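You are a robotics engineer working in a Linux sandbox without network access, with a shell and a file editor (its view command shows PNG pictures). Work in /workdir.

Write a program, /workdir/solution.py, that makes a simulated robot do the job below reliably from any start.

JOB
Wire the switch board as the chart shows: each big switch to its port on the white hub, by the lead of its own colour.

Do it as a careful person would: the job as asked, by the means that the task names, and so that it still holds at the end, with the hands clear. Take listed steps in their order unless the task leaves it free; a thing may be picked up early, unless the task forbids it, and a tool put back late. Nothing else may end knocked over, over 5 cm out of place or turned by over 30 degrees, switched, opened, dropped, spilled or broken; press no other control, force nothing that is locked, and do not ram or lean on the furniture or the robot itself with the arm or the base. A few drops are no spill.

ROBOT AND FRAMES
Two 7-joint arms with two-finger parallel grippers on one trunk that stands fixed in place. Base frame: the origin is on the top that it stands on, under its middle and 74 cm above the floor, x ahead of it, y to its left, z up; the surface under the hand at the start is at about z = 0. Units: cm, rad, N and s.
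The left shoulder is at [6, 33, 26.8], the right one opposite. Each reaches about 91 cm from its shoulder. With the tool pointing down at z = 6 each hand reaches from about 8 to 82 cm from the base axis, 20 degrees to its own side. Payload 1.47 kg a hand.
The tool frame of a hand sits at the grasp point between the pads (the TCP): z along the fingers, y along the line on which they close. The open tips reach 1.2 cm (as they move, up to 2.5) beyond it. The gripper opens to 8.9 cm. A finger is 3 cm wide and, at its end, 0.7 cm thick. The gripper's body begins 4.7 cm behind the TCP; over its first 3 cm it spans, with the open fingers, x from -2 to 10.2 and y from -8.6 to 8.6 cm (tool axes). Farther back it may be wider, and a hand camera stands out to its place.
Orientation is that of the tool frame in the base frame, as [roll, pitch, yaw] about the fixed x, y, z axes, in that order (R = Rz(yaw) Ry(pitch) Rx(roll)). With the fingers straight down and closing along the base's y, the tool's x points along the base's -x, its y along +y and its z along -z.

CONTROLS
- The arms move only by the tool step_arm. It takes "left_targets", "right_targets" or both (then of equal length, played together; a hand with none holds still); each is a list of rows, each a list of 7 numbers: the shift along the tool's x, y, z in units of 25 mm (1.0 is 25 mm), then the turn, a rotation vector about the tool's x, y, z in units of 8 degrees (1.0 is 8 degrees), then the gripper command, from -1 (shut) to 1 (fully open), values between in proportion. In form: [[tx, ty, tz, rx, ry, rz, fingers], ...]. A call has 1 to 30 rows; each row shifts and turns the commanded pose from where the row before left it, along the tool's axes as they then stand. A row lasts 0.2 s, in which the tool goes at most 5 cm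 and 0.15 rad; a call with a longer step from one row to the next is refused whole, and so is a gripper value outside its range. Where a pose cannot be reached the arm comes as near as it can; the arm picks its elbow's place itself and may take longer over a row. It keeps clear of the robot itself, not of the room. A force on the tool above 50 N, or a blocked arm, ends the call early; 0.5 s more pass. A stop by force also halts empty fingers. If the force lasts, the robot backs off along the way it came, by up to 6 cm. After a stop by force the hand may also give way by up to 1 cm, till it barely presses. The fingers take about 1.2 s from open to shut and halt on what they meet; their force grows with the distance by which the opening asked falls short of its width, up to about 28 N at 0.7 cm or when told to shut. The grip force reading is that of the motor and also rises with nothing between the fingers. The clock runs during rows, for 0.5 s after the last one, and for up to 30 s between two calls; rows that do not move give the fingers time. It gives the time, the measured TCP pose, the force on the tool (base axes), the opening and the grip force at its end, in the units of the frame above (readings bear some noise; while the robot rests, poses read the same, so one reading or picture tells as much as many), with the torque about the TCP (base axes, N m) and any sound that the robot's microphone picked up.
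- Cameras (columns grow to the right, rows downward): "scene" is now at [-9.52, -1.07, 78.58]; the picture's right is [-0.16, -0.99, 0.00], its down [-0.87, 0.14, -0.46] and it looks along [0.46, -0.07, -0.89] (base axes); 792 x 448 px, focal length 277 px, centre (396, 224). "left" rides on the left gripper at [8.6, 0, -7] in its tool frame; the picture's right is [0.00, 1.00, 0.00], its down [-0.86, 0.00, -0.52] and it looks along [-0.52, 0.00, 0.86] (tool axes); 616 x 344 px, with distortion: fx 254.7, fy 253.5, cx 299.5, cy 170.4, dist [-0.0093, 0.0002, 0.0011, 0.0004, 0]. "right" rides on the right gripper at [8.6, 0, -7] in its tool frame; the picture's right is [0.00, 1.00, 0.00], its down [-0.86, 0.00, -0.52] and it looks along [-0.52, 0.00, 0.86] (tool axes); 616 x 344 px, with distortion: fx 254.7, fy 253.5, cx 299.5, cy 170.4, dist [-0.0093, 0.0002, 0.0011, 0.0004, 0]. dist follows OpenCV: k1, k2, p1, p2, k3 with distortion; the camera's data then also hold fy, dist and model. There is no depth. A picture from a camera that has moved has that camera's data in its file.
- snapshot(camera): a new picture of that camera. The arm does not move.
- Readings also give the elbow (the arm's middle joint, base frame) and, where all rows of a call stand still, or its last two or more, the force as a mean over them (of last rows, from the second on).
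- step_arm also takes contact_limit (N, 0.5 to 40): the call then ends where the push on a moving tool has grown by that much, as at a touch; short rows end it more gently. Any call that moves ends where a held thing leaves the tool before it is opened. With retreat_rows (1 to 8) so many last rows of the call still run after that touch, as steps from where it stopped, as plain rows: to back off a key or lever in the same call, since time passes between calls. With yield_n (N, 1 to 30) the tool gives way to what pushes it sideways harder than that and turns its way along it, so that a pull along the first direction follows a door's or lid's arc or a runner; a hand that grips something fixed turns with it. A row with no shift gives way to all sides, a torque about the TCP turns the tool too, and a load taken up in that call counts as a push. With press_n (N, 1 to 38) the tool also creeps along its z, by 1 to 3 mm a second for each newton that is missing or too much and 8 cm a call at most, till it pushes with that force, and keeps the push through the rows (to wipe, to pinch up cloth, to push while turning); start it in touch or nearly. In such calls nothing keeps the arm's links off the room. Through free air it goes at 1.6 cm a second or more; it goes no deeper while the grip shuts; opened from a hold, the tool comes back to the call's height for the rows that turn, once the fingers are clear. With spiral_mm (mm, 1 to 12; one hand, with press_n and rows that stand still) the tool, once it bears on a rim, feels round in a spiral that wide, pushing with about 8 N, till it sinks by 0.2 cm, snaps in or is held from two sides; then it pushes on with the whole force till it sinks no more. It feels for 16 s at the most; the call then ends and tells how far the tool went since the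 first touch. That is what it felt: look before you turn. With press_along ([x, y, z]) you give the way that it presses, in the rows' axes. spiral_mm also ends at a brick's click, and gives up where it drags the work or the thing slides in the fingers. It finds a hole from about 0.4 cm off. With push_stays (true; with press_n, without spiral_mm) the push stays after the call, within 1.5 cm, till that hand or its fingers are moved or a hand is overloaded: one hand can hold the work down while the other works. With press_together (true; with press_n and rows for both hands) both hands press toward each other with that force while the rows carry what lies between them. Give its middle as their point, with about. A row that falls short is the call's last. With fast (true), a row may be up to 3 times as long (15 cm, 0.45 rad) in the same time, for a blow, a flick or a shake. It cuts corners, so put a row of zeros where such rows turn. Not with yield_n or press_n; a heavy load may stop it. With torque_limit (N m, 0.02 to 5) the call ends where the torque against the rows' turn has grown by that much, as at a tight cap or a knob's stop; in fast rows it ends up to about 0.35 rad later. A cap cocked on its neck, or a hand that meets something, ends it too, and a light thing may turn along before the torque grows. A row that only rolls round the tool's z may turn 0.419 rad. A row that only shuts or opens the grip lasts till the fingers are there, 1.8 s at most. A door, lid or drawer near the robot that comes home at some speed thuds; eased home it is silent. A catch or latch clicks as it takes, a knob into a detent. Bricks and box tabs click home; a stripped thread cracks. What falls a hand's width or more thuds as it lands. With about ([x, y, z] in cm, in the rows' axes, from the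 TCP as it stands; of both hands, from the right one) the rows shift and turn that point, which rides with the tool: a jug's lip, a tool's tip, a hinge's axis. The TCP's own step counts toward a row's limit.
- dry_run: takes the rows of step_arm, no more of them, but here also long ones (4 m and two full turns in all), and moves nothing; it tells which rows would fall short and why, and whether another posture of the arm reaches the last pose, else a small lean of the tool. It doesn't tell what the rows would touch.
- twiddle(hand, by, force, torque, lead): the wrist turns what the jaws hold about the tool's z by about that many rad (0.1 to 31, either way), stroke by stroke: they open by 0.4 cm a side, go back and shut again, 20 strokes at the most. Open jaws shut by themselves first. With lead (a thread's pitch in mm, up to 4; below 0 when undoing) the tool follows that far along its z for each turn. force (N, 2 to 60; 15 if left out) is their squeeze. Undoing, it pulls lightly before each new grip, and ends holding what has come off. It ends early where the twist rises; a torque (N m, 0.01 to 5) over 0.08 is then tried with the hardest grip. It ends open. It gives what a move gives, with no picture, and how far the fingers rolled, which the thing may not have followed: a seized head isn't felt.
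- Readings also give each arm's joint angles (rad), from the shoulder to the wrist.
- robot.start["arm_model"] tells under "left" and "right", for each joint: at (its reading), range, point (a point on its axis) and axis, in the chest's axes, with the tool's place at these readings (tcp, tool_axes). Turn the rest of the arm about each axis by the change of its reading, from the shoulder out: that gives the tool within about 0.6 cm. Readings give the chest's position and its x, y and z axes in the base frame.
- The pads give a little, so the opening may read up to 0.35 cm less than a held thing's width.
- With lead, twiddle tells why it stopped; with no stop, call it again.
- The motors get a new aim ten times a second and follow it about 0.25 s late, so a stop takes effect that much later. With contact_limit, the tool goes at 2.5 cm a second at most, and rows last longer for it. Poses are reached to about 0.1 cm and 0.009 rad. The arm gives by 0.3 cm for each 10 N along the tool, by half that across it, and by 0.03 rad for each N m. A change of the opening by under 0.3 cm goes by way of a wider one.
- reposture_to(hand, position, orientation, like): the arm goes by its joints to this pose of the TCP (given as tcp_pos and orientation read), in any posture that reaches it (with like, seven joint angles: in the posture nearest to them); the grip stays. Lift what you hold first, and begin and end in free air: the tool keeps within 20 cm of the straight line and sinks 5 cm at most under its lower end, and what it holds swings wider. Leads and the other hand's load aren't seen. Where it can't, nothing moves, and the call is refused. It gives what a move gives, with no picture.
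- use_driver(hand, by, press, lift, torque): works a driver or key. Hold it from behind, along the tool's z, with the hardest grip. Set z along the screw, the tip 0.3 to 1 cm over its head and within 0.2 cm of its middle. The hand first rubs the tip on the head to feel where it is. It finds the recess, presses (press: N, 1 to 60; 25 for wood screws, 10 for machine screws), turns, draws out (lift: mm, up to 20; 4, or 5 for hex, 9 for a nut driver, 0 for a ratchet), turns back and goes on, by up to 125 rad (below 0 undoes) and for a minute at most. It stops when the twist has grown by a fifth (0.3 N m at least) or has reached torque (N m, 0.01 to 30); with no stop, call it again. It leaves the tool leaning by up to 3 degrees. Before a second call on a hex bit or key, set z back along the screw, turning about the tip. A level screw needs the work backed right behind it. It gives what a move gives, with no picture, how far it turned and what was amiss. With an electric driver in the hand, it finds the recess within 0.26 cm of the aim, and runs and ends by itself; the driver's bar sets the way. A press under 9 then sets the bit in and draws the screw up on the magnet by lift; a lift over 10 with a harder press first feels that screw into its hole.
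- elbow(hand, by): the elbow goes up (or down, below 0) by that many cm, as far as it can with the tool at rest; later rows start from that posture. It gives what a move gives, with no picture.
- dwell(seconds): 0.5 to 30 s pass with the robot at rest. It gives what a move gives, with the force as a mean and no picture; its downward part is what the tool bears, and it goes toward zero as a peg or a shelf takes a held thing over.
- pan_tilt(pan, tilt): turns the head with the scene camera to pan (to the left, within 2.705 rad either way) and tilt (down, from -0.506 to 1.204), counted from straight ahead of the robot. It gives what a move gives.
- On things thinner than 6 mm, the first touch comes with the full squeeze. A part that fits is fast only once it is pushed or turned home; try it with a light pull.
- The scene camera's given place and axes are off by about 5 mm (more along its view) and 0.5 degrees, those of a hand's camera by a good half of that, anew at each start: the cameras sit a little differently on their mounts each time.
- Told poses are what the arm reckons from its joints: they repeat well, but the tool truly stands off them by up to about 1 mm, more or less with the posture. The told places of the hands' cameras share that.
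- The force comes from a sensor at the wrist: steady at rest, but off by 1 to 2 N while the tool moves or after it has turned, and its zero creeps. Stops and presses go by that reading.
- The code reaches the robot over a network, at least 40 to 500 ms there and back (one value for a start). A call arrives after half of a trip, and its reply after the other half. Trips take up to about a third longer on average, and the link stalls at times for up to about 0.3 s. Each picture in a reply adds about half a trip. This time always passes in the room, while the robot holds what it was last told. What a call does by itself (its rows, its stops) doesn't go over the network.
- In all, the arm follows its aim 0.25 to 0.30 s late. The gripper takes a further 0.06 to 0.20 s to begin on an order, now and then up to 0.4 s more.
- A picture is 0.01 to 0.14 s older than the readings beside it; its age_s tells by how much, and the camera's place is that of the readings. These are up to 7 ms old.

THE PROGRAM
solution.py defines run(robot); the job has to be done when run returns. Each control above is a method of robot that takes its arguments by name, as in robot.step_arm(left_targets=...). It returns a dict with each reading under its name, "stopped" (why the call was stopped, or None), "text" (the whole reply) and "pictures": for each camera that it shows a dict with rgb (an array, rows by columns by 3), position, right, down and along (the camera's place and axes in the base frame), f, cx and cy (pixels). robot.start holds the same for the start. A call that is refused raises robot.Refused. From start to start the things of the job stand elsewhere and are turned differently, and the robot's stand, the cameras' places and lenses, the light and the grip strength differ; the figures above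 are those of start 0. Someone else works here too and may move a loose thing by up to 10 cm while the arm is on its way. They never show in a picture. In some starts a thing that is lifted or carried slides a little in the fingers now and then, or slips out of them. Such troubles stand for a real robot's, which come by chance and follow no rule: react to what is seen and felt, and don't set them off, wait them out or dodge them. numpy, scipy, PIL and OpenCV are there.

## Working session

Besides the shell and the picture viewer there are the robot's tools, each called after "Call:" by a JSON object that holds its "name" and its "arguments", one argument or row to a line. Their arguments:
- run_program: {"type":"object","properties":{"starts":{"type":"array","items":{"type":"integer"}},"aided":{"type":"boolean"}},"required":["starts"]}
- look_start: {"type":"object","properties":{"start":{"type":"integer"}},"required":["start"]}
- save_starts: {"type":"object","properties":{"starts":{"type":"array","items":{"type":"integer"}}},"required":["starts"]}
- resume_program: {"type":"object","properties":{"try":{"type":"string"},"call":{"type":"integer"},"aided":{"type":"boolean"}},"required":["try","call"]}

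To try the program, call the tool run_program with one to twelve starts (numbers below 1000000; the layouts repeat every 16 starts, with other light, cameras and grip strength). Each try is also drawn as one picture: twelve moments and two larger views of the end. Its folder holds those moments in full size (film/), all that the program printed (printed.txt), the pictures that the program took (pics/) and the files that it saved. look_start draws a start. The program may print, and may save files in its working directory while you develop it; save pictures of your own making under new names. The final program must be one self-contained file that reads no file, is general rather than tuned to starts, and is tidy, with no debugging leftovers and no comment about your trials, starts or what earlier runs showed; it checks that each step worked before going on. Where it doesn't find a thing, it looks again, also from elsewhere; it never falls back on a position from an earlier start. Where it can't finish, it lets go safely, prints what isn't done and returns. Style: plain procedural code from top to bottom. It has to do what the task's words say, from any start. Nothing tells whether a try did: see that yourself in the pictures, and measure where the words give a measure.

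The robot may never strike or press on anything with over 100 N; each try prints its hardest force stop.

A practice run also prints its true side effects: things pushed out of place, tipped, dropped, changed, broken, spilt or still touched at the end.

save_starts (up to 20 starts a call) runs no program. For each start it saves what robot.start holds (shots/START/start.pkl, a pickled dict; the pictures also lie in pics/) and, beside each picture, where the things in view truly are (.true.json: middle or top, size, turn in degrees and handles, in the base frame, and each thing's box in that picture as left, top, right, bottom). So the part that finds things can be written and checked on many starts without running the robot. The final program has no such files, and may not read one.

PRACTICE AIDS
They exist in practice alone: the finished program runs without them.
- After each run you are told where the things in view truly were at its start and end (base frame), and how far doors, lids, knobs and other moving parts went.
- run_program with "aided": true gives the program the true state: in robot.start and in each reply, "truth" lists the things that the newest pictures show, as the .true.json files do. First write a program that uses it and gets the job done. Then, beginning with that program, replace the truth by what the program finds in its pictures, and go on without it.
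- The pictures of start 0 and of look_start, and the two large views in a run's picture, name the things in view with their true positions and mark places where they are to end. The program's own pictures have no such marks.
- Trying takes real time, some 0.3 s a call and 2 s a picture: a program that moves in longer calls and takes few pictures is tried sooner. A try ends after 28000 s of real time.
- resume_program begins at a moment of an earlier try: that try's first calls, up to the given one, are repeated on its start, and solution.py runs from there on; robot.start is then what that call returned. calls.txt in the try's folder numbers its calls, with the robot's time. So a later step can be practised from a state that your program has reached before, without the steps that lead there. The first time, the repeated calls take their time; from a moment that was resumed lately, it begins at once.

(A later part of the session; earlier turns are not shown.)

```bash
cd /workdir && sed -n 880,1210p solution.py
```

```text
        if not found:
            continue
        flat = min(found, key=lambda other: np.linalg.norm(other[:3] - plug[:3]))
        raised = [np.r_[point_at_height(view, project(view, flat[:3]), height), flat[3:]]
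                  for height in np.arange(BODY[2], 4, 0.5)]
        start = max(raised, key=lambda other: sum(plug_score(each, colour, other) for each in views))
        fitted = fit_plug(views, colour, start, FREE)
        if fitted[2] + 0.5 * abs(fitted[4]) < BODY[2] + 0.15:
            fitted = fit_plug(views, colour, np.r_[fitted[:2], BODY[2], fitted[3], 0, 0], FLAT)
        if np.median([plug_score(each, colour, fitted) for each in views]) > 0.65:
            return fitted, find_clutter(views, colour, fitted)
    return None


def grip_pose(plug, along, clearance):
    """The hand's pose with the fingers around a point of a plug's axis and their tips off the table."""
    point = plug[:3] + along * plug_axes(plug)[:, 0]
    axes = reaching(point, turn(-np.clip(plug[4], 0, 0.3) * leftward(plug[3])) @ tool_axes(hand_yaw(plug)))
    lowest = (FINGER_CORNERS @ axes[2]).min()
    depth = max(FINGER_TIP - 0.45, (clearance - point[2] - lowest) / -axes[2, 2])
    return point - depth * axes[:, 2], axes


def cramped(job, pose):
    """How far the hand in a pose would reach into the board or a plug that sits in it, or fold the arm up."""
    corners = pose[0] + HAND_CORNERS @ pose[1].T
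    overlaps = [0, FOLDED - 2.5 - wrist_span(*pose)]
    overlaps += list(np.minimum(past_face(job, corners) + 1.0, BOARD_TOP + 0.6 - corners[:, 2]))
    for name in job["seated"]:
        spine = job["sockets"][name] - np.arange(5)[:, None] * heading(job["yaw"])
        overlaps += list(([2.4, 3.6, 4.0] - abs((spine - pose[0]) @ pose[1])).min(axis=1))
    return max(overlaps)


def plan_grip(job, plug, clutter, setbacks):
    """Where along a plug the fingers have room, its body if they can, and the hand's pose there; or None.

    Cords in the way are expected to yield, but less so near the board and after each setback."""
    points, solid = clutter
    stubborn = setbacks % 3 + 2 * (past_face(job, points) > -7)
    weights = np.maximum(solid, (points[:, 2] > 3 * CORD_RADIUS) * stubborn / 8)
    grips = []
    for along in (-0.6, -1.1, 0.5, 1.5, -2.0, -3.0, -4.0):
        pose = grip_pose(plug, along, OFF_TABLE)
        beside = (abs((points - pose[0]) @ pose[1]) < FINGER_CORNERS[0] + 0.15).all(axis=1)
        if beside.any() and along > SLEEVE_END:
            pose = grip_pose(plug, along, OFF_CORD)
        grips.append((weights @ beside + 300 * cramped(job, pose) + 10 * abs(along + 0.6), along, pose))
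    cost, along, pose = min(grips, key=lambda grip: grip[0])
    return (along, pose) if cost < (50, 50, 20, 150, 150, 0)[setbacks % 6] else None


def open_sides(job, plug, pose, clutter, setbacks):
    """Level shifts that bring a plug, gripped with a pose, out from under all cords: the shortest
    one, and one that takes it to a new place."""
    points, solid = clutter
    shifts = grid(np.zeros(3), heading(plug[3]), leftward(plug[3]), (-6, 6), (-6, 6), 0.5).reshape(-1, 3)
    rear = min((pose[0] - plug[:3]) @ heading(plug[3]) - 2, SLEEVE_END - 1)

    def in_the_way(things, share):
        x, y, _ = np.moveaxis((things - plug[:3] - share * shifts[:, None]) @ turn(plug[3] * UP), 2, 0)
        return np.sqrt(np.maximum(np.sum((x > rear) & (x < PIN_TIP + 0.4) & (abs(y) < 2), axis=1) - 4, 0))

    lengths = np.linalg.norm(shifts, axis=1)
    cost = lengths + in_the_way(points[points[:, 2] > plug[2] + 0.35], 1) + 0.5 * in_the_way(points[solid], 0.5)
    cost += 0.4 * shifts @ heading(job["yaw"] + 2.1 * (setbacks // 2))
    cost += [20 * cramped(job, (pose[0] + shift, pose[1])) for shift in shifts]
    unchanged = 3 * np.maximum(3.5 - lengths, 0) + 2 * out_of_the_open(job, plug[:3] + shifts)
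    return shifts[np.argmin(cost)], shifts[np.argmin(cost + unchanged)]


# ---------------------------------------------------------------- handling a plug
# A hold is the middle and the direction of the gripped plug, both in the tool frame.

def take(job, pose, brush=()):
    """Shuts the fingers at a pose; False if they can't get there or find nothing. On the way they
    may brush through some places, which pushes cords off a plug.

    They close softly at first, and no further if they feel a cord between a pad and the plug."""
    job["gap"] = 0.3 if brush else AJAR
    travel(job, (brush[0], pose[1]) if brush else pose)
    steady_arm(job)
    if brush:
        if not all(ease(job, (place, pose[1])) for place in brush):
            return False
        set_gap(job, AJAR)
    if ease(job, pose):
        settle(job, pose, FINGER_TIP * UP)
    place, axes = read_pose(job["now"])
    if np.linalg.norm(place - pose[0]) > 0.35 or np.linalg.norm(axes - pose[1]) > 0.1:
        return False
    excess = set_gap(job, SNUG) - 2 * BODY[1]
    return not 0.1 < excess < 0.35 and set_gap(job, SHUT) > 0.1


def drag(job, *shifts):
    """Takes what the fingers hold just off the table and through some shifts; False if it is caught fast."""
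    nudge(job, 0.3 * UP)
    place, axes = read_pose(job["now"])
    if strain(job) < GENTLE and np.any(shifts):
        ease(job, *[(place + shift, axes) for shift in shifts])
    return strain(job) < GENTLE


def let_go(job):
    """Opens the fingers and lifts them clear. They leave toward the board, which slackens a cord
    that has looped round them; if one still holds them back, they give way to it and wriggle."""
    set_gap(job, AJAR)
    for twist in (0, -0.5, 0.5, 0):
        place, axes = read_pose(job["now"])
        clear = place - 1.5 * axes[:, 2], turn(twist * UP) @ axes
        inward = np.clip(-past_face(job, place) - 4, 0, 10) * heading(job["yaw"])
        high = above(clear)[0]
        if move(job, clear, (high + inward / 2, clear[1]), (high * LEVEL + inward + 14 * UP, clear[1]),
                step=0.5, contact_limit=3.5) and strain(job) < 2.5:
            return
        force = np.array(job["now"]["right_wrist_force"])
        nudge(job, 3 * force * LEVEL / max(strain(job), 1), step=0.35, contact_limit=3)


def plan_pull(job, colour, plug, place):
    """A level shift of a cord, gripped at a place, that draws its plug into the open without
    tugging at the lead's other end; and how poor that shift is."""
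    shifts = grid(np.zeros(3), heading(0), leftward(0), (-14, 14), (-14, 14), 1.0).reshape(-1, 3)
    length = np.linalg.norm(place - plug[:3])
    spans = np.linalg.norm(place + shifts - plug[:3], axis=1)
    drawn = np.maximum(spans - length, 0)
    ends = plug[:3] + (place + shifts - plug[:3]) * (drawn / spans)[:, None]
    cost = 1.5 * abs(drawn - 8) + 0.2 * np.linalg.norm(shifts, axis=1)
    cost += out_of_the_open(job, ends) + out_of_the_open(job, place + shifts)
    for name in job["seated"]:
        if job["wiring"][name] == colour:
            rest = place - seated_plug(job, name)[:3]
            longest = max(np.linalg.norm(rest), LEAD_LENGTH - 1.1 * length)
            cost += 5 * np.maximum(np.linalg.norm(rest + shifts, axis=1) - longest, 0)
    return shifts[np.argmin(cost)], cost.min()


def pull_cord(job, colour, plug):
    """Draws a plug that is hidden or hemmed in out by a free stretch of its cord."""
    behind = plug[:3] * LEVEL - (13 + past_face(job, plug[:3]) / 2) * heading(job["yaw"])
    views = look_around(job, behind + 14 * UP, job["yaw"])
    wanted, caution = ((8, 25), (13, 25), (6, 10))[job["pulls"] % 3]
    job["pulls"] += 1
    grips = []
    for stretch, way, crowd in find_cord(views, colour, plug[:3]):
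        pose = grip_pose(stretch, 0, 0.1)
        pull, cost = plan_pull(job, colour, plug, stretch[:3])
        grips.append((cost + abs(way - wanted) + caution * crowd + 100 * cramped(job, pose), pose, pull))
    if grips:
        _, pose, pull = min(grips, key=lambda grip: grip[0])
        if take(job, pose):
            drag(job, 3.5 * UP, pull + 3.5 * UP, pull + UP)


def check_hold(job, view, colour, hold):
    """The hold as a view shows it; None if the plug has left the fingers or has slid too far in them."""
    view = add_colours(dict(view), job["table"], blur=1.5)
    place, axes = view["tool"]
    along = axes @ hold[1]
    angles = Rotation.from_matrix(np.c_[along, axes[:, 1], np.cross(along, axes[:, 1])]).as_euler("ZYX")
    plug = np.r_[place + axes @ hold[0], angles * [1, -1, 1]]
    fitted = fit_plug([view], colour, plug, (1, 1, 0, 0, 0, 0))
    pixels, own, _ = window(view, colour, fitted[:3])
    shown = np.mean(own[plug_outline(view, fitted, pixels, [BODY_CORNERS]) < 0] > 0.2)
    slide = (fitted[:3] - plug[:3]) @ along
    if shown < 0.4 or view["gap"] < 2 * BODY[1] - 0.15 or not -0.55 < slide < 0.9:
        return None
    return hold[0] + slide * (abs(slide) > 0.25) * hold[1], hold[1]


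def push_home(job, socket, tip):
    """Pushes the held plug, whose tip is at a point of the tool frame, into a socket until it snaps.

    A pin that misses feels for the hole. One that binds is let loose to line up with the hole, as
    a harder push would shove the board."""
    ahead = heading(job["yaw"])

    def depth():
        place, axes = read_pose(job["now"])
        return (place + axes @ tip - socket) @ ahead

    job["heard"] = ""
    nudge(job, (PIN_LENGTH - depth()) * ahead, step=0.2, contact_limit=7)
    if depth() < 0.4:
        pose = read_pose(job["now"])
        move(job, pose, pose, press_n=9, spiral_mm=6, press_along=(ahead @ pose[1]).tolist())
    if depth() < 0.4:
        return False
    stroke = PIN_LENGTH + 0.7 - depth()
    for force in (14, 15, 17):
        if nudge(job, stroke * ahead, step=0.12, contact_limit=force):
            nudge(job, 0.05 * np.dot(job["now"]["right_wrist_force"], ahead) * ahead)
        if "snap" in job["heard"]:
            return True
        set_gap(job, job["now"]["right_finger_gap"] + 0.5)
        nudge(job, -0.15 * ahead)
        if set_gap(job, SHUT) < BODY[1]:
            break
    return False


def insert(job, name, hold):
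    """Carries the held plug to its socket and plugs it in; False if it is not in."""
    colour, socket, ahead = job["wiring"][name], job["sockets"][name], heading(job["yaw"])
    tip = hold[0] + PIN_TIP * hold[1]
    upright = tool_axes(job["yaw"] - np.pi * (hold[1][0] > 0))
    axes = reaching(socket - 2 * ahead, turn(-np.arcsin(hold[1][2]) * leftward(job["yaw"])) @ upright, ahead)
    before = socket - 1.5 * ahead - axes @ tip, axes
    lifted = above(read_pose(job["now"]))
    if not (carry(job, (lifted[0], reaching(lifted[0], upright))) and carry(job, before)
            and caps_in_place(look(job), job["sockets"], job["yaw"])):
        return False
    steady_arm(job)
    if not move(job, before, contact_limit=5):
        return False
    view = look(job)
    hold = check_hold(job, view, colour, hold)
    if hold is None:
        return False
    tip = hold[0] + PIN_TIP * hold[1]
    pixel = find_socket(view, socket, job["yaw"], name, 0.4, narrow=True) if hold[1][0] < 0 else None
    if pixel is not None:
        ray = rays(view, pixel)
        error = view["at"] + ray * ((socket - view["at"]) @ ahead) / (ray @ ahead) - socket
        socket = socket + error * [1, 1, 0.5]
    before = socket - 0.6 * ahead - axes @ tip, axes
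    if move(job, before, step=0.5, contact_limit=6) and settle(job, before, tip) and push_home(job, socket, tip):
        return True
    move(job, (before[0] - ahead, axes), step=0.4)
    job["missed"] = True
    return False


def plug_in(job, colour, plug, name):
    """One try at a plug: it is plugged in if it can be taken by its body, else brought into the open."""
    setbacks = job["setbacks"][colour]
    seen = inspect_plug(job, colour, plug)
    grip = seen and plan_grip(job, *seen, setbacks)
    if grip is None:
        if seen or setbacks:
            pull_cord(job, colour, plug)
        return False
    (plug, clutter), (along, pose) = seen, grip
    aside, away = open_sides(job, plug, pose, clutter, setbacks)
    over = grip_pose(plug, along, OFF_TABLE)[0] + 2 * BODY[2] * UP
    if not take(job, pose, (over + aside, over) if aside.any() and setbacks % 2 == 0 else ()):
        return False
    place, axes = read_pose(job["now"])
    width = job["now"]["right_finger_gap"] / (2 * BODY[1])
    on_edge = abs(width - np.sqrt(2)) < 0.07
    if on_edge:
        plug[2] = max(plug[2], width * BODY[2])
    direction = plug_axes(plug)[:, 0] @ pose[1] * [1, 0, 1]
    hold = (plug[:3] - place) @ axes * [1, 0, 1], direction / np.linalg.norm(direction)
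    usable = -BODY[0] < along < 0 and -0.12 < direction[2] < 0.35 and (on_edge or width < (1.08, 1.4)[setbacks > 3])
    hold = check_hold(job, look(job), colour, hold) if usable else None
    if hold is None:
        drag(job, aside, away)
        return False
    if not drag(job, aside):
        return False
    if insert(job, name, hold):
        return True
    carry(job, (place + away, axes))
    ease(job, (place + away + 0.3 * UP, axes))
    return False


def check_socket(job, name):
    """Whether a socket's plug is seen to sit in it. One that stands out of it is pushed home."""
    colour, home, ahead = job["wiring"][name], seated_plug(job, name), heading(job["yaw"])
    view = look_from(job, home[:3] + 5 * ahead + 8 * UP, job["yaw"])
    plug = fit_plug([view], colour, home, (1, 0.1, 0, 0, 0, 0.5))
    if plug_score(view, colour, plug) < 0.6:
        return False
    if (home[:3] - plug[:3]) @ ahead < 0.3 and name in job["seated"]:
        return True
    pose = grip_pose(plug, -0.9, 0)
    tip = (plug[:3] + PIN_TIP * ahead - pose[0]) @ pose[1]
    snapped = take(job, pose) and push_home(job, job["sockets"][name], tip)
    let_go(job)
    return snapped or name in job["seated"]


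# ---------------------------------------------------------------- the job

def wire_board(job):
    """Works through the plugs until a look at all the sockets shows that each has its own."""
    for _ in range(ATTEMPTS):
        choice = choose_plug(job)
        if choice is None:
            believed = job["seated"]
            names = sorted(job["wiring"], key=lambda name: -job["sockets"][name][1])
            job["seated"] = {name for name in names if check_socket(job, name)}
            missing = open_sockets(job, *COLOURS)
            if not missing:
                return
            colour = job["wiring"][missing[0]]
            if missing[0] not in believed:
                pull_cord(job, colour, job["last_seen"].get(colour, seated_plug(job, missing[0])))
                let_go(job)
            continue
        colour, plug, name = choice
        job["missed"] = False
        if plug_in(job, colour, plug, name):
            job["seated"].add(name)
            job["setbacks"][colour] = 0
        else:
            job["setbacks"][colour] += 1
        let_go(job)
        if job["missed"]:
            follow_board(job)


def run(robot):
    job = {"robot": robot, "now": robot.start, "gap": WIDE, "heard": "", "table": None, "mount": np.zeros(6),
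           "seated": set(), "last_seen": {}, "pulls": 0, "setbacks": dict.fromkeys(COLOURS, 0)}
    raise_left_hand(job)
    if not find_board(job):
        print("Not done: the switch board was not found.")
        return
    job["wiring"] = read_wiring(job)
    if job["wiring"] is None:
        print("Not done: the chart or the hub's labels could not be read.")
        return
    job["gap"] = AJAR
    wire_board(job)
    go_home(job)
    for name in open_sockets(job, *COLOURS):
        print(f"Not done: the {job['wiring'][name]} lead is not in", "its switch." if name in COLOURS else "the hub.")
```

Call:
{"name": "run_program", "arguments": {
  "starts": [128,129,130,131,132,133,134,135]
}}

```text
start 128: the program ran to its end; ended at 766 s after 373 calls; force stops 0; side effects: none; picture: runs/035_start128/film.png
truly, at the start (base frame, cm): yellow lead middle [24.0, 17.6, 0.3]; yellow plug middle [34.1, 25.5, 0.6], turned 121.0 degrees; yellow plug middle [35.3, 20.1, 0.6], turned 119.0 degrees; red lead middle [24.5, 10.4, 0.4]; red plug middle [37.2, 12.7, 0.6], turned 93.0 degrees; red plug middle [35.6, 8.0, 0.6], turned 95.0 degrees; orange lead middle [28.7, 3.3, 0.3]; orange plug middle [40.5, 2.0, 0.6], turned 70.0 degrees; orange plug middle [39.5, -3.2, 0.6], turned 68.0 degrees; green lead middle [27.2, -13.6, 0.4]; green plug middle [38.8, -10.2, 0.6], turned 97.0 degrees; green plug middle [39.4, -15.5, 0.6], turned 91.0 degrees; blue lead middle [29.2, -20.0, 0.3]; blue plug middle [41.4, -19.5, 0.6], turned 82.0 degrees; blue plug middle [40.4, -24.9, 0.6], turned 79.0 degrees; switch board middle [50.8, -0.1, 3.1], turned -89.0 degrees
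truly, at the end (base frame, cm): yellow lead middle [37.2, 6.4, 2.6]; yellow plug middle [45.5, 17.4, 3.3], turned 90.0 degrees; yellow plug middle [45.7, -6.1, 3.3], turned 90.0 degrees; red lead middle [38.5, 9.2, 2.3]; red plug middle [45.4, 24.3, 3.3], turned 91.0 degrees; red plug middle [45.5, -0.1, 3.3], turned 91.0 degrees; orange lead middle [37.6, -9.8, 1.5]; orange plug middle [45.7, -3.1, 3.3], turned 90.0 degrees; orange plug middle [45.9, -24.6, 3.3], turned 90.0 degrees; green lead middle [36.0, -1.5, 1.6]; green plug middle [45.6, 10.4, 3.3], turned 91.0 degrees; green plug middle [45.7, -9.1, 3.3], turned 91.0 degrees; blue lead middle [34.9, -7.3, 1.5]; blue plug middle [45.6, 2.9, 3.3], turned 91.0 degrees; blue plug middle [45.8, -17.1, 3.3], turned 90.0 degrees; switch board middle [50.8, -0.1, 3.1], turned -89.0 degrees

start 129: the program ran to its end; ended at 674 s after 363 calls; force stops 0; side effects: none; picture: runs/035_start129/film.png
truly, at the start (base frame, cm): yellow lead middle [11.1, 19.3, 0.3]; yellow plug middle [23.5, 23.7, 0.6], turned 106.0 degrees; yellow plug middle [22.2, 18.4, 0.6], turned 109.0 degrees; red lead middle [18.1, 12.9, 0.3]; red plug middle [29.9, 14.5, 0.6], turned 86.0 degrees; red plug middle [30.1, 9.2, 0.6], turned 87.0 degrees; orange lead middle [17.1, -2.0, 0.3]; orange plug middle [28.1, 3.4, 0.6], turned 103.0 degrees; orange plug middle [29.3, -1.9, 0.6], turned 103.0 degrees; green lead middle [18.6, -11.1, 0.6]; green plug middle [30.2, -9.2, 0.6], turned 92.0 degrees; green plug middle [30.4, -14.7, 0.6], turned 92.0 degrees; blue lead middle [6.8, -14.9, 0.3]; blue plug middle [18.0, -9.9, 0.6], turned 102.0 degrees; blue plug middle [19.1, -15.3, 0.6], turned 101.0 degrees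; wiring chart middle [53.9, 1.0, 14.0], turned -90.0 degrees
truly, at the end (base frame, cm): yellow lead middle [26.4, 7.1, 2.4]; yellow plug middle [35.9, -5.0, 3.3], turned 90.0 degrees; yellow plug middle [35.9, 18.5, 3.3], turned 76.0 degrees; red lead middle [25.9, 13.1, 1.5]; red plug middle [35.9, 25.5, 3.3], turned 90.0 degrees; red plug middle [35.9, 1.0, 3.3], turned 90.0 degrees; orange lead middle [26.0, -10.2, 1.8]; orange plug middle [35.9, -2.0, 3.3], turned 89.0 degrees; orange plug middle [35.9, -23.5, 3.3], turned 90.0 degrees; green lead middle [26.5, -1.8, 2.0]; green plug middle [35.9, 11.5, 3.3], turned 90.0 degrees; green plug middle [35.9, -8.0, 3.3], turned 91.0 degrees; blue lead middle [25.1, -6.7, 1.7]; blue plug middle [35.9, 4.0, 3.3], turned 90.0 degrees; blue plug middle [35.9, -16.0, 3.3], turned 90.0 degrees; switch board middle [41.0, 1.0, 3.1], turned -90.0 degrees

start 130: the program ran to its end; ended at 636 s after 335 calls; force stops 0; side effects: none; picture: runs/035_start130/film.png
truly, at the start (base frame, cm): yellow lead middle [18.8, 17.3, 0.4]; yellow plug middle [27.7, 25.0, 0.6], turned 116.0 degrees; yellow plug middle [30.8, 21.1, 0.6], turned 117.0 degrees; red lead middle [20.2, 13.8, 0.3]; red plug middle [32.7, 15.3, 0.6], turned 86.0 degrees; red plug middle [31.6, 9.9, 0.6], turned 85.0 degrees; orange lead middle [20.5, 0.9, 0.3]; orange plug middle [31.7, 6.3, 0.6], turned 105.0 degrees; orange plug middle [32.5, 0.9, 0.6], turned 97.0 degrees; green lead middle [22.4, -8.0, 0.3]; green plug middle [34.2, -4.4, 0.6], turned 94.0 degrees; green plug middle [34.3, -9.8, 0.6], turned 88.0 degrees; blue lead middle [16.5, -22.6, 0.3]; blue plug middle [28.2, -18.9, 0.6], turned 95.0 degrees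; blue plug middle [28.6, -24.4, 0.6], turned 95.0 degrees; switch board middle [45.0, 4.3, 3.1], turned -90.0 degrees
truly, at the end (base frame, cm): yellow lead middle [29.9, 10.6, 1.8]; yellow plug middle [39.8, 21.7, 3.3], turned 91.0 degrees; yellow plug middle [39.9, -1.7, 3.3], turned 90.0 degrees; red lead middle [29.9, 15.2, 1.6]; red plug middle [39.7, 28.7, 3.3], turned 91.0 degrees; red plug middle [39.8, 4.2, 3.3], turned 91.0 degrees; orange lead middle [30.8, -6.2, 1.7]; orange plug middle [39.9, 1.3, 3.3], turned 90.0 degrees; orange plug middle [40.1, -20.2, 3.3], turned 90.0 degrees; green lead middle [30.3, 2.7, 1.6]; green plug middle [39.8, 14.7, 3.3], turned 91.0 degrees; green plug middle [39.9, -4.8, 3.3], turned 91.0 degrees; blue lead middle [29.1, -2.5, 1.8]; blue plug middle [39.9, 7.2, 3.3], turned 91.0 degrees; blue plug middle [40.0, -12.8, 3.3], turned 91.0 degrees; switch board middle [45.0, 4.3, 3.1], turned -90.0 degrees

start 131: the program ran to its end; ended at 731 s after 350 calls; force stops 0; side effects: none; picture: runs/035_start131/film.png
truly, at the start (base frame, cm): yellow lead middle [22.3, 24.1, 0.3]; yellow plug middle [33.1, 29.9, 0.6], turned 105.0 degrees; yellow plug middle [34.5, 24.5, 0.6], turned 105.0 degrees; red lead middle [23.4, 10.0, 0.3]; red plug middle [35.2, 13.4, 0.6], turned 94.0 degrees; red plug middle [35.5, 8.0, 0.6], turned 94.0 degrees; orange lead middle [22.6, -1.6, 0.3]; orange plug middle [34.6, 1.2, 0.6], turned 91.0 degrees; orange plug middle [34.6, -4.3, 0.6], turned 91.0 degrees; green lead middle [21.9, -10.0, 0.4]; green plug middle [34.3, -7.5, 0.6], turned 88.0 degrees; green plug middle [33.4, -12.9, 0.6], turned 84.0 degrees; blue lead middle [19.2, -16.9, 0.4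]; blue plug middle [31.4, -18.3, 0.6], turned 72.0 degrees; blue plug middle [29.6, -23.4, 0.6], turned 70.0 degrees; wiring chart middle [59.3, 0.7, 14.0], turned -90.0 degrees
truly, at the end (base frame, cm): yellow lead middle [30.0, 7.2, 1.8]; yellow plug middle [40.6, 19.0, 3.3], turned 89.0 degrees; yellow plug middle [40.1, -4.5, 3.3], turned 88.0 degrees; red lead middle [30.6, 13.4, 1.5]; red plug middle [40.8, 26.0, 3.3], turned 89.0 degrees; red plug middle [40.2, 1.5, 3.3], turned 89.0 degrees; orange lead middle [30.1, -9.7, 1.6]; orange plug middle [40.1, -1.5, 3.3], turned 88.0 degrees; orange plug middle [39.7, -23.0, 3.3], turned 88.0 degrees; green lead middle [31.2, -0.7, 1.7]; green plug middle [40.4, 11.9, 3.3], turned 89.0 degrees; green plug middle [40.0, -7.6, 3.3], turned 89.0 degrees; blue lead middle [29.3, -5.7, 1.7]; blue plug middle [40.2, 4.5, 3.3], turned 89.0 degrees; blue plug middle [39.8, -15.5, 3.3], turned 89.0 degrees; switch board middle [45.3, 1.3, 3.1], turned -91.0 degrees

start 132: the program ran to its end; ended at 736 s after 421 calls; force stops 0; side effects: none; picture: runs/035_start132/film.png
truly, at the start (base frame, cm): yellow lead middle [26.0, 19.4, 0.3]; yellow plug middle [33.9, 28.8, 0.6], turned 127.0 degrees; yellow plug middle [37.2, 24.4, 0.6], turned 127.0 degrees; red lead middle [23.6, 10.2, 0.3]; red plug middle [33.4, 18.2, 0.6], turned 117.0 degrees; red plug middle [35.0, 13.4, 0.6], turned 122.0 degrees; orange lead middle [24.9, 6.3, 0.3]; orange plug middle [37.0, 8.7, 0.6], turned 89.0 degrees; orange plug middle [36.6, 3.3, 0.6], turned 86.0 degrees; green lead middle [23.6, -11.0, 0.3]; green plug middle [34.0, -4.5, 0.6], turned 110.0 degrees; green plug middle [35.8, -9.7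, 0.6], turned 110.0 degrees; blue lead middle [22.2, -19.4, 0.3]; blue plug middle [34.1, -17.1, 0.6], turned 93.0 degrees; blue plug middle [34.2, -22.7, 0.6], turned 84.0 degrees; switch board middle [46.0, 6.0, 3.1], turned -90.0 degrees
truly, at the end (base frame, cm): yellow lead middle [30.9, 12.5, 1.7]; yellow plug middle [40.9, 23.5, 3.3], turned 90.0 degrees; yellow plug middle [40.9, 0.0, 3.3], turned 90.0 degrees; red lead middle [31.5, 16.3, 1.5]; red plug middle [40.9, 30.5, 3.3], turned 90.0 degrees; red plug middle [40.9, 6.0, 3.3], turned 90.0 degrees; orange lead middle [31.7, -4.5, 1.7]; orange plug middle [40.9, 3.0, 3.3], turned 89.0 degrees; orange plug middle [40.9, -18.5, 3.3], turned 90.0 degrees; green lead middle [31.4, 4.4, 1.6]; green plug middle [40.9, 16.5, 3.3], turned 90.0 degrees; green plug middle [40.9, -3.0, 3.3], turned 91.0 degrees; blue lead middle [30.0, -1.0, 1.6]; blue plug middle [40.9, 9.0, 3.3], turned 90.0 degrees; blue plug middle [40.9, -11.0, 3.3], turned 90.0 degrees; switch board middle [46.0, 6.0, 3.1], turned -90.0 degrees

start 133: the program ran to its end; ended at 641 s after 342 calls; force stops 0; side effects: none; picture: runs/035_start133/film.png
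truly, at the start (base frame, cm): yellow lead middle [17.2, 20.8, 0.3]; yellow plug middle [28.0, 26.6, 0.6], turned 105.0 degrees; yellow plug middle [29.4, 21.2, 0.6], turned 105.0 degrees; red lead middle [19.8, 5.0, 0.3]; red plug middle [29.6, 12.5, 0.6], turned 113.0 degrees; red plug middle [31.8, 7.5, 0.6], turned 113.0 degrees; orange lead middle [22.3, -0.3, 0.3]; orange plug middle [34.4, 2.1, 0.6], turned 97.0 degrees; orange plug middle [34.1, -3.1, 0.6], turned 88.0 degrees; green lead middle [20.1, -9.8, 0.3]; green plug middle [31.8, -6.2, 0.6], turned 94.0 degrees; green plug middle [32.3, -11.7, 0.6], turned 94.0 degrees; blue lead middle [14.5, -16.5, 0.3]; blue plug middle [26.8, -16.6, 0.6], turned 75.0 degrees; blue plug middle [25.4, -21.9, 0.6], turned 76.0 degrees; wiring chart middle [60.1, 2.2, 14.0], turned -90.0 degrees
truly, at the end (base frame, cm): yellow lead middle [29.8, 5.2, 1.8]; yellow plug middle [40.3, 17.1, 3.3], turned 89.0 degrees; yellow plug middle [39.9, -6.3, 3.3], turned 89.0 degrees; red lead middle [31.5, 9.2, 1.9]; red plug middle [40.4, 24.1, 3.3], turned 90.0 degrees; red plug middle [40.0, -0.3, 3.3], turned 89.0 degrees; orange lead middle [30.7, -10.5, 1.6]; orange plug middle [40.0, -3.3, 3.3], turned 88.0 degrees; orange plug middle [39.6, -24.8, 3.3], turned 88.0 degrees; green lead middle [31.3, -2.1, 1.5]; green plug middle [40.2, 10.1, 3.3], turned 89.0 degrees; green plug middle [39.9, -9.4, 3.3], turned 90.0 degrees; blue lead middle [29.1, -7.0, 1.6]; blue plug middle [40.1, 2.6, 3.3], turned 89.0 degrees; blue plug middle [39.8, -17.3, 3.3], turned 89.0 degrees; switch board middle [45.1, -0.4, 3.1], turned -91.0 degrees

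start 134: the program ran to its end; ended at 938 s after 499 calls; force stops 0; side effects: none; picture: runs/035_start134/film.png
truly, at the start (base frame, cm): yellow lead middle [26.1, 26.6, 0.3]; yellow plug middle [35.3, 33.8, 0.6], turned 117.0 degrees; yellow plug middle [36.6, 32.9, 0.6], turned 129.0 degrees; red lead middle [20.4, 15.2, 0.5]; red plug middle [30.5, 21.0, 0.6], turned -64.0 degrees; red plug middle [32.3, 15.2, 0.6], turned -88.0 degrees; orange lead middle [27.0, 10.6, 0.3]; orange plug middle [39.3, 13.0, 0.6], turned 84.0 degrees; orange plug middle [38.3, 7.1, 0.6], turned 95.0 degrees; green lead middle [25.5, 2.0, 0.3]; green plug middle [37.5, 0.1, 0.6], turned 63.0 degrees; green plug middle [35.8, -4.9, 0.6], turned 67.0 degrees; blue lead middle [24.0, -16.1, 0.3]; blue plug middle [34.8, -10.3, 0.6], turned 105.0 degrees; blue plug middle [36.2, -15.6, 0.6], turned 105.0 degrees; switch board middle [49.9, 12.4, 3.1], turned -91.0 degrees
truly, at the end (base frame, cm): yellow lead middle [34.9, 19.4, 1.9]; yellow plug middle [45.0, 30.0, 3.3], turned 89.0 degrees; yellow plug middle [44.7, 6.5, 3.3], turned 89.0 degrees; red lead middle [36.4, 22.9, 2.6]; red plug middle [45.1, 36.9, 3.3], turned -90.0 degrees; red plug middle [44.8, 12.5, 3.3], turned -99.0 degrees; orange lead middle [36.5, 2.8, 1.7]; orange plug middle [44.7, 9.5, 3.3], turned 88.0 degrees; orange plug middle [44.5, -12.0, 3.3], turned 89.0 degrees; green lead middle [35.1, 11.5, 1.7]; green plug middle [44.9, 22.9, 3.3], turned 90.0 degrees; green plug middle [44.7, 3.4, 3.3], turned 91.0 degrees; blue lead middle [33.8, 5.6, 1.6]; blue plug middle [44.8, 15.5, 3.3], turned 90.0 degrees; blue plug middle [44.6, -4.5, 3.3], turned 89.0 degrees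; switch board middle [49.9, 12.4, 3.1], turned -91.0 degrees

start 135: the program ran to its end; ended at 693 s after 350 calls; force stops 0; side effects: none; picture: runs/035_start135/film.png
truly, at the start (base frame, cm): yellow lead middle [27.6, 29.8, 0.3]; yellow plug middle [39.5, 32.6, 0.6], turned 90.0 degrees; yellow plug middle [39.5, 27.1, 0.6], turned 90.0 degrees; red lead middle [23.0, 17.3, 0.3]; red plug middle [35.2, 16.6, 0.6], turned 74.0 degrees; red plug middle [33.7, 11.4, 0.6], turned 74.0 degrees; orange lead middle [29.0, 7.4, 0.3]; orange plug middle [41.3, 8.0, 0.6], turned 80.0 degrees; orange plug middle [40.3, 2.6, 0.6], turned 80.0 degrees; green lead middle [25.0, -4.8, 0.3]; green plug middle [36.8, -1.3, 0.6], turned 94.0 degrees; green plug middle [37.2, -6.8, 0.6], turned 94.0 degrees; blue lead middle [24.1, -15.2, 0.3]; blue plug middle [36.3, -14.4, 0.6], turned 81.0 degrees; blue plug middle [35.5, -19.8, 0.6], turned 81.0 degrees; switch board middle [50.1, 8.5, 3.1], turned -90.0 degrees
truly, at the end (base frame, cm): yellow lead middle [35.1, 15.0, 1.8]; yellow plug middle [45.0, 26.0, 3.3], turned 91.0 degrees; yellow plug middle [45.1, 2.5, 3.3], turned 90.0 degrees; red lead middle [35.8, 19.0, 1.3]; red plug middle [44.9, 33.0, 3.3], turned 90.0 degrees; red plug middle [45.0, 8.5, 3.3], turned 90.0 degrees; orange lead middle [35.1, -3.0, 1.5]; orange plug middle [44.9, 5.5, 3.3], turned 90.0 degrees; orange plug middle [45.1, -16.0, 3.3], turned 90.0 degrees; green lead middle [36.0, 5.5, 2.5]; green plug middle [44.9, 19.0, 3.3], turned 91.0 degrees; green plug middle [45.0, -0.5, 3.3], turned 91.0 degrees; blue lead middle [34.2, 1.5, 1.6]; blue plug middle [45.0, 11.5, 3.3], turned 90.0 degrees;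 blue plug middle [45.1, -8.5, 3.3], turned 90.0 degrees; switch board middle [50.1, 8.5, 3.1], turned -90.0 degrees
```

View /workdir/runs/035_start129/film.png

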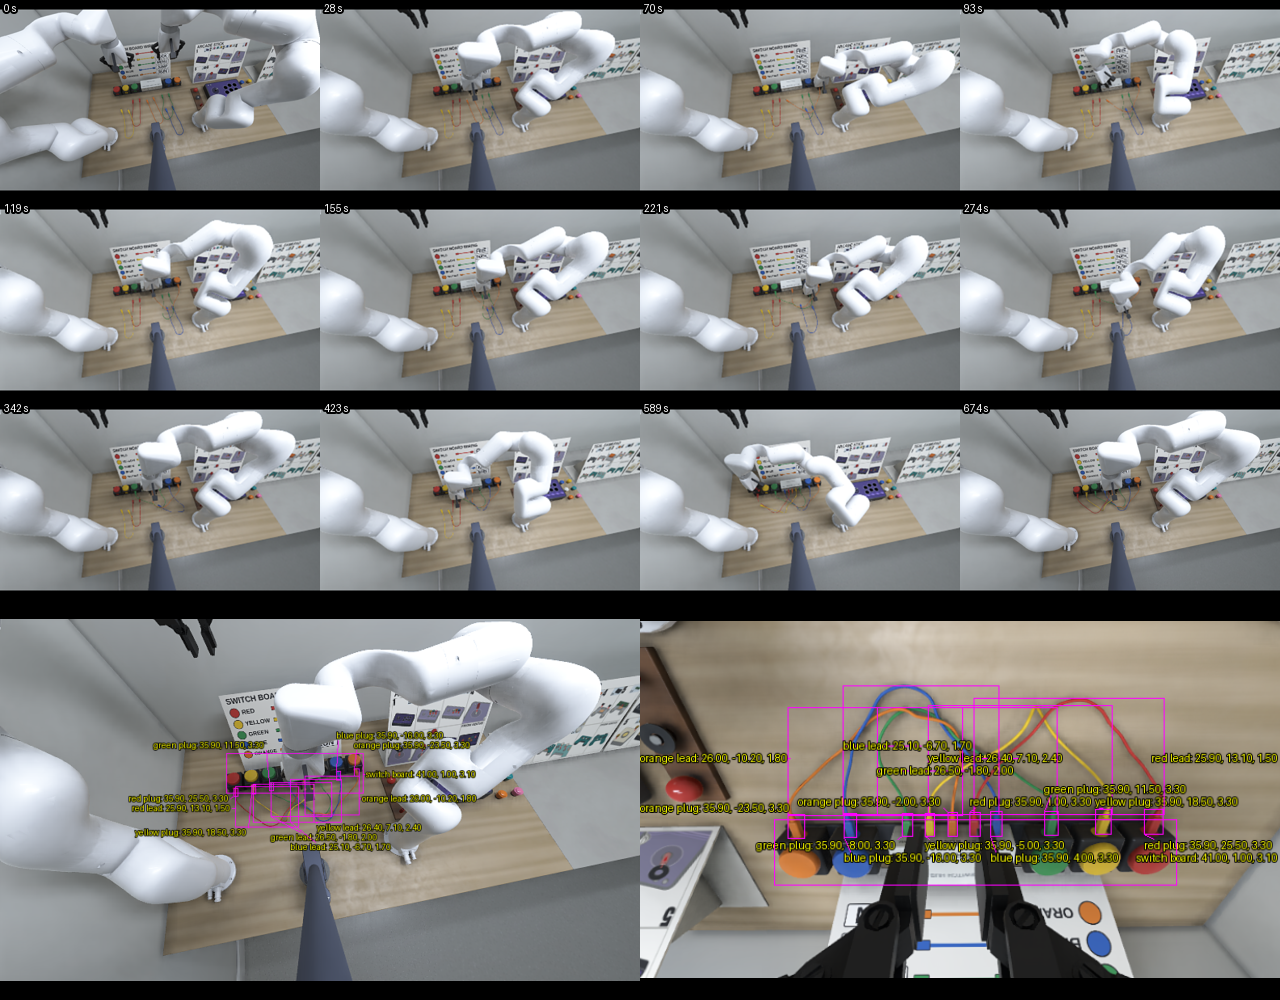

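```bash
cd /workdir && for s in 128 129 130 131 132 133 134 135; do echo "== $s: printed: [$(cat runs/035_start$s/printed.txt)]"; done; ls runs/035_start129 runs/035_start129/film; ls runs/035_start129/pics | tail -30; cat dev/sheet.py; tail -5 runs/035_start129/calls.txt
```

```text
== 128: printed: []
== 129: printed: []
== 130: printed: []
== 131: printed: []
== 132: printed: []
== 133: printed: []
== 134: printed: []
== 135: printed: []
runs/035_start129:
calls.txt
film
film.png
pics
printed.txt
solution.py

runs/035_start129/film:
00_0s.png
01_28s.png
02_70s.png
03_93s.png
04_119s.png
05_155s.png
06_221s.png
07_274s.png
08_342s.png
09_423s.png
10_589s.png
11_674s.png
360_right.json
360_right.png
368_right.json
368_right.png
373_right.json
373_right.png
376_right.json
376_right.png
388_right.json
388_right.png
390_right.json
390_right.png
392_right.json
392_right.png
394_right.json
394_right.png
397_right.json
397_right.png
399_right.json
399_right.png
401_right.json
401_right.png
403_right.json
403_right.png
405_right.json
405_right.png
407_right.json
407_right.png
409_right.json
409_right.png
import sys,glob,re
from PIL import Image,ImageDraw
run,s,a,b,k=map(int,sys.argv[1:6]); cols=int(sys.argv[6]) if len(sys.argv)>6 else 6
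P=sorted((int(re.search(r'(\d+)_right',p).group(1)),p) for p in glob.glob(f'runs/{run:03d}_start{s}/pics/*right.png'))
P=[p for p in P if a<=p[0]<=b][::k]
W=1848//cols;H=W*344//616
o=Image.new('RGB',(cols*W,-(-len(P)//cols)*H))
for i,(n,p) in enumerate(P):
    m=Image.open(p).convert('RGB').resize((W,H),Image.LANCZOS).rotate(180); d=ImageDraw.Draw(m); d.rectangle((0,0,30,11),fill='black'); d.text((1,0),str(n))
    o.paste(m,(i%cols*W,i//cols*H))
o.save('v/a.png');print(len(P))
359 664.7 s snapshot
360 666.4 s step_arm
361 666.6 s snapshot
362 669.7 s step_arm
363 673.5 s reposture_to
```

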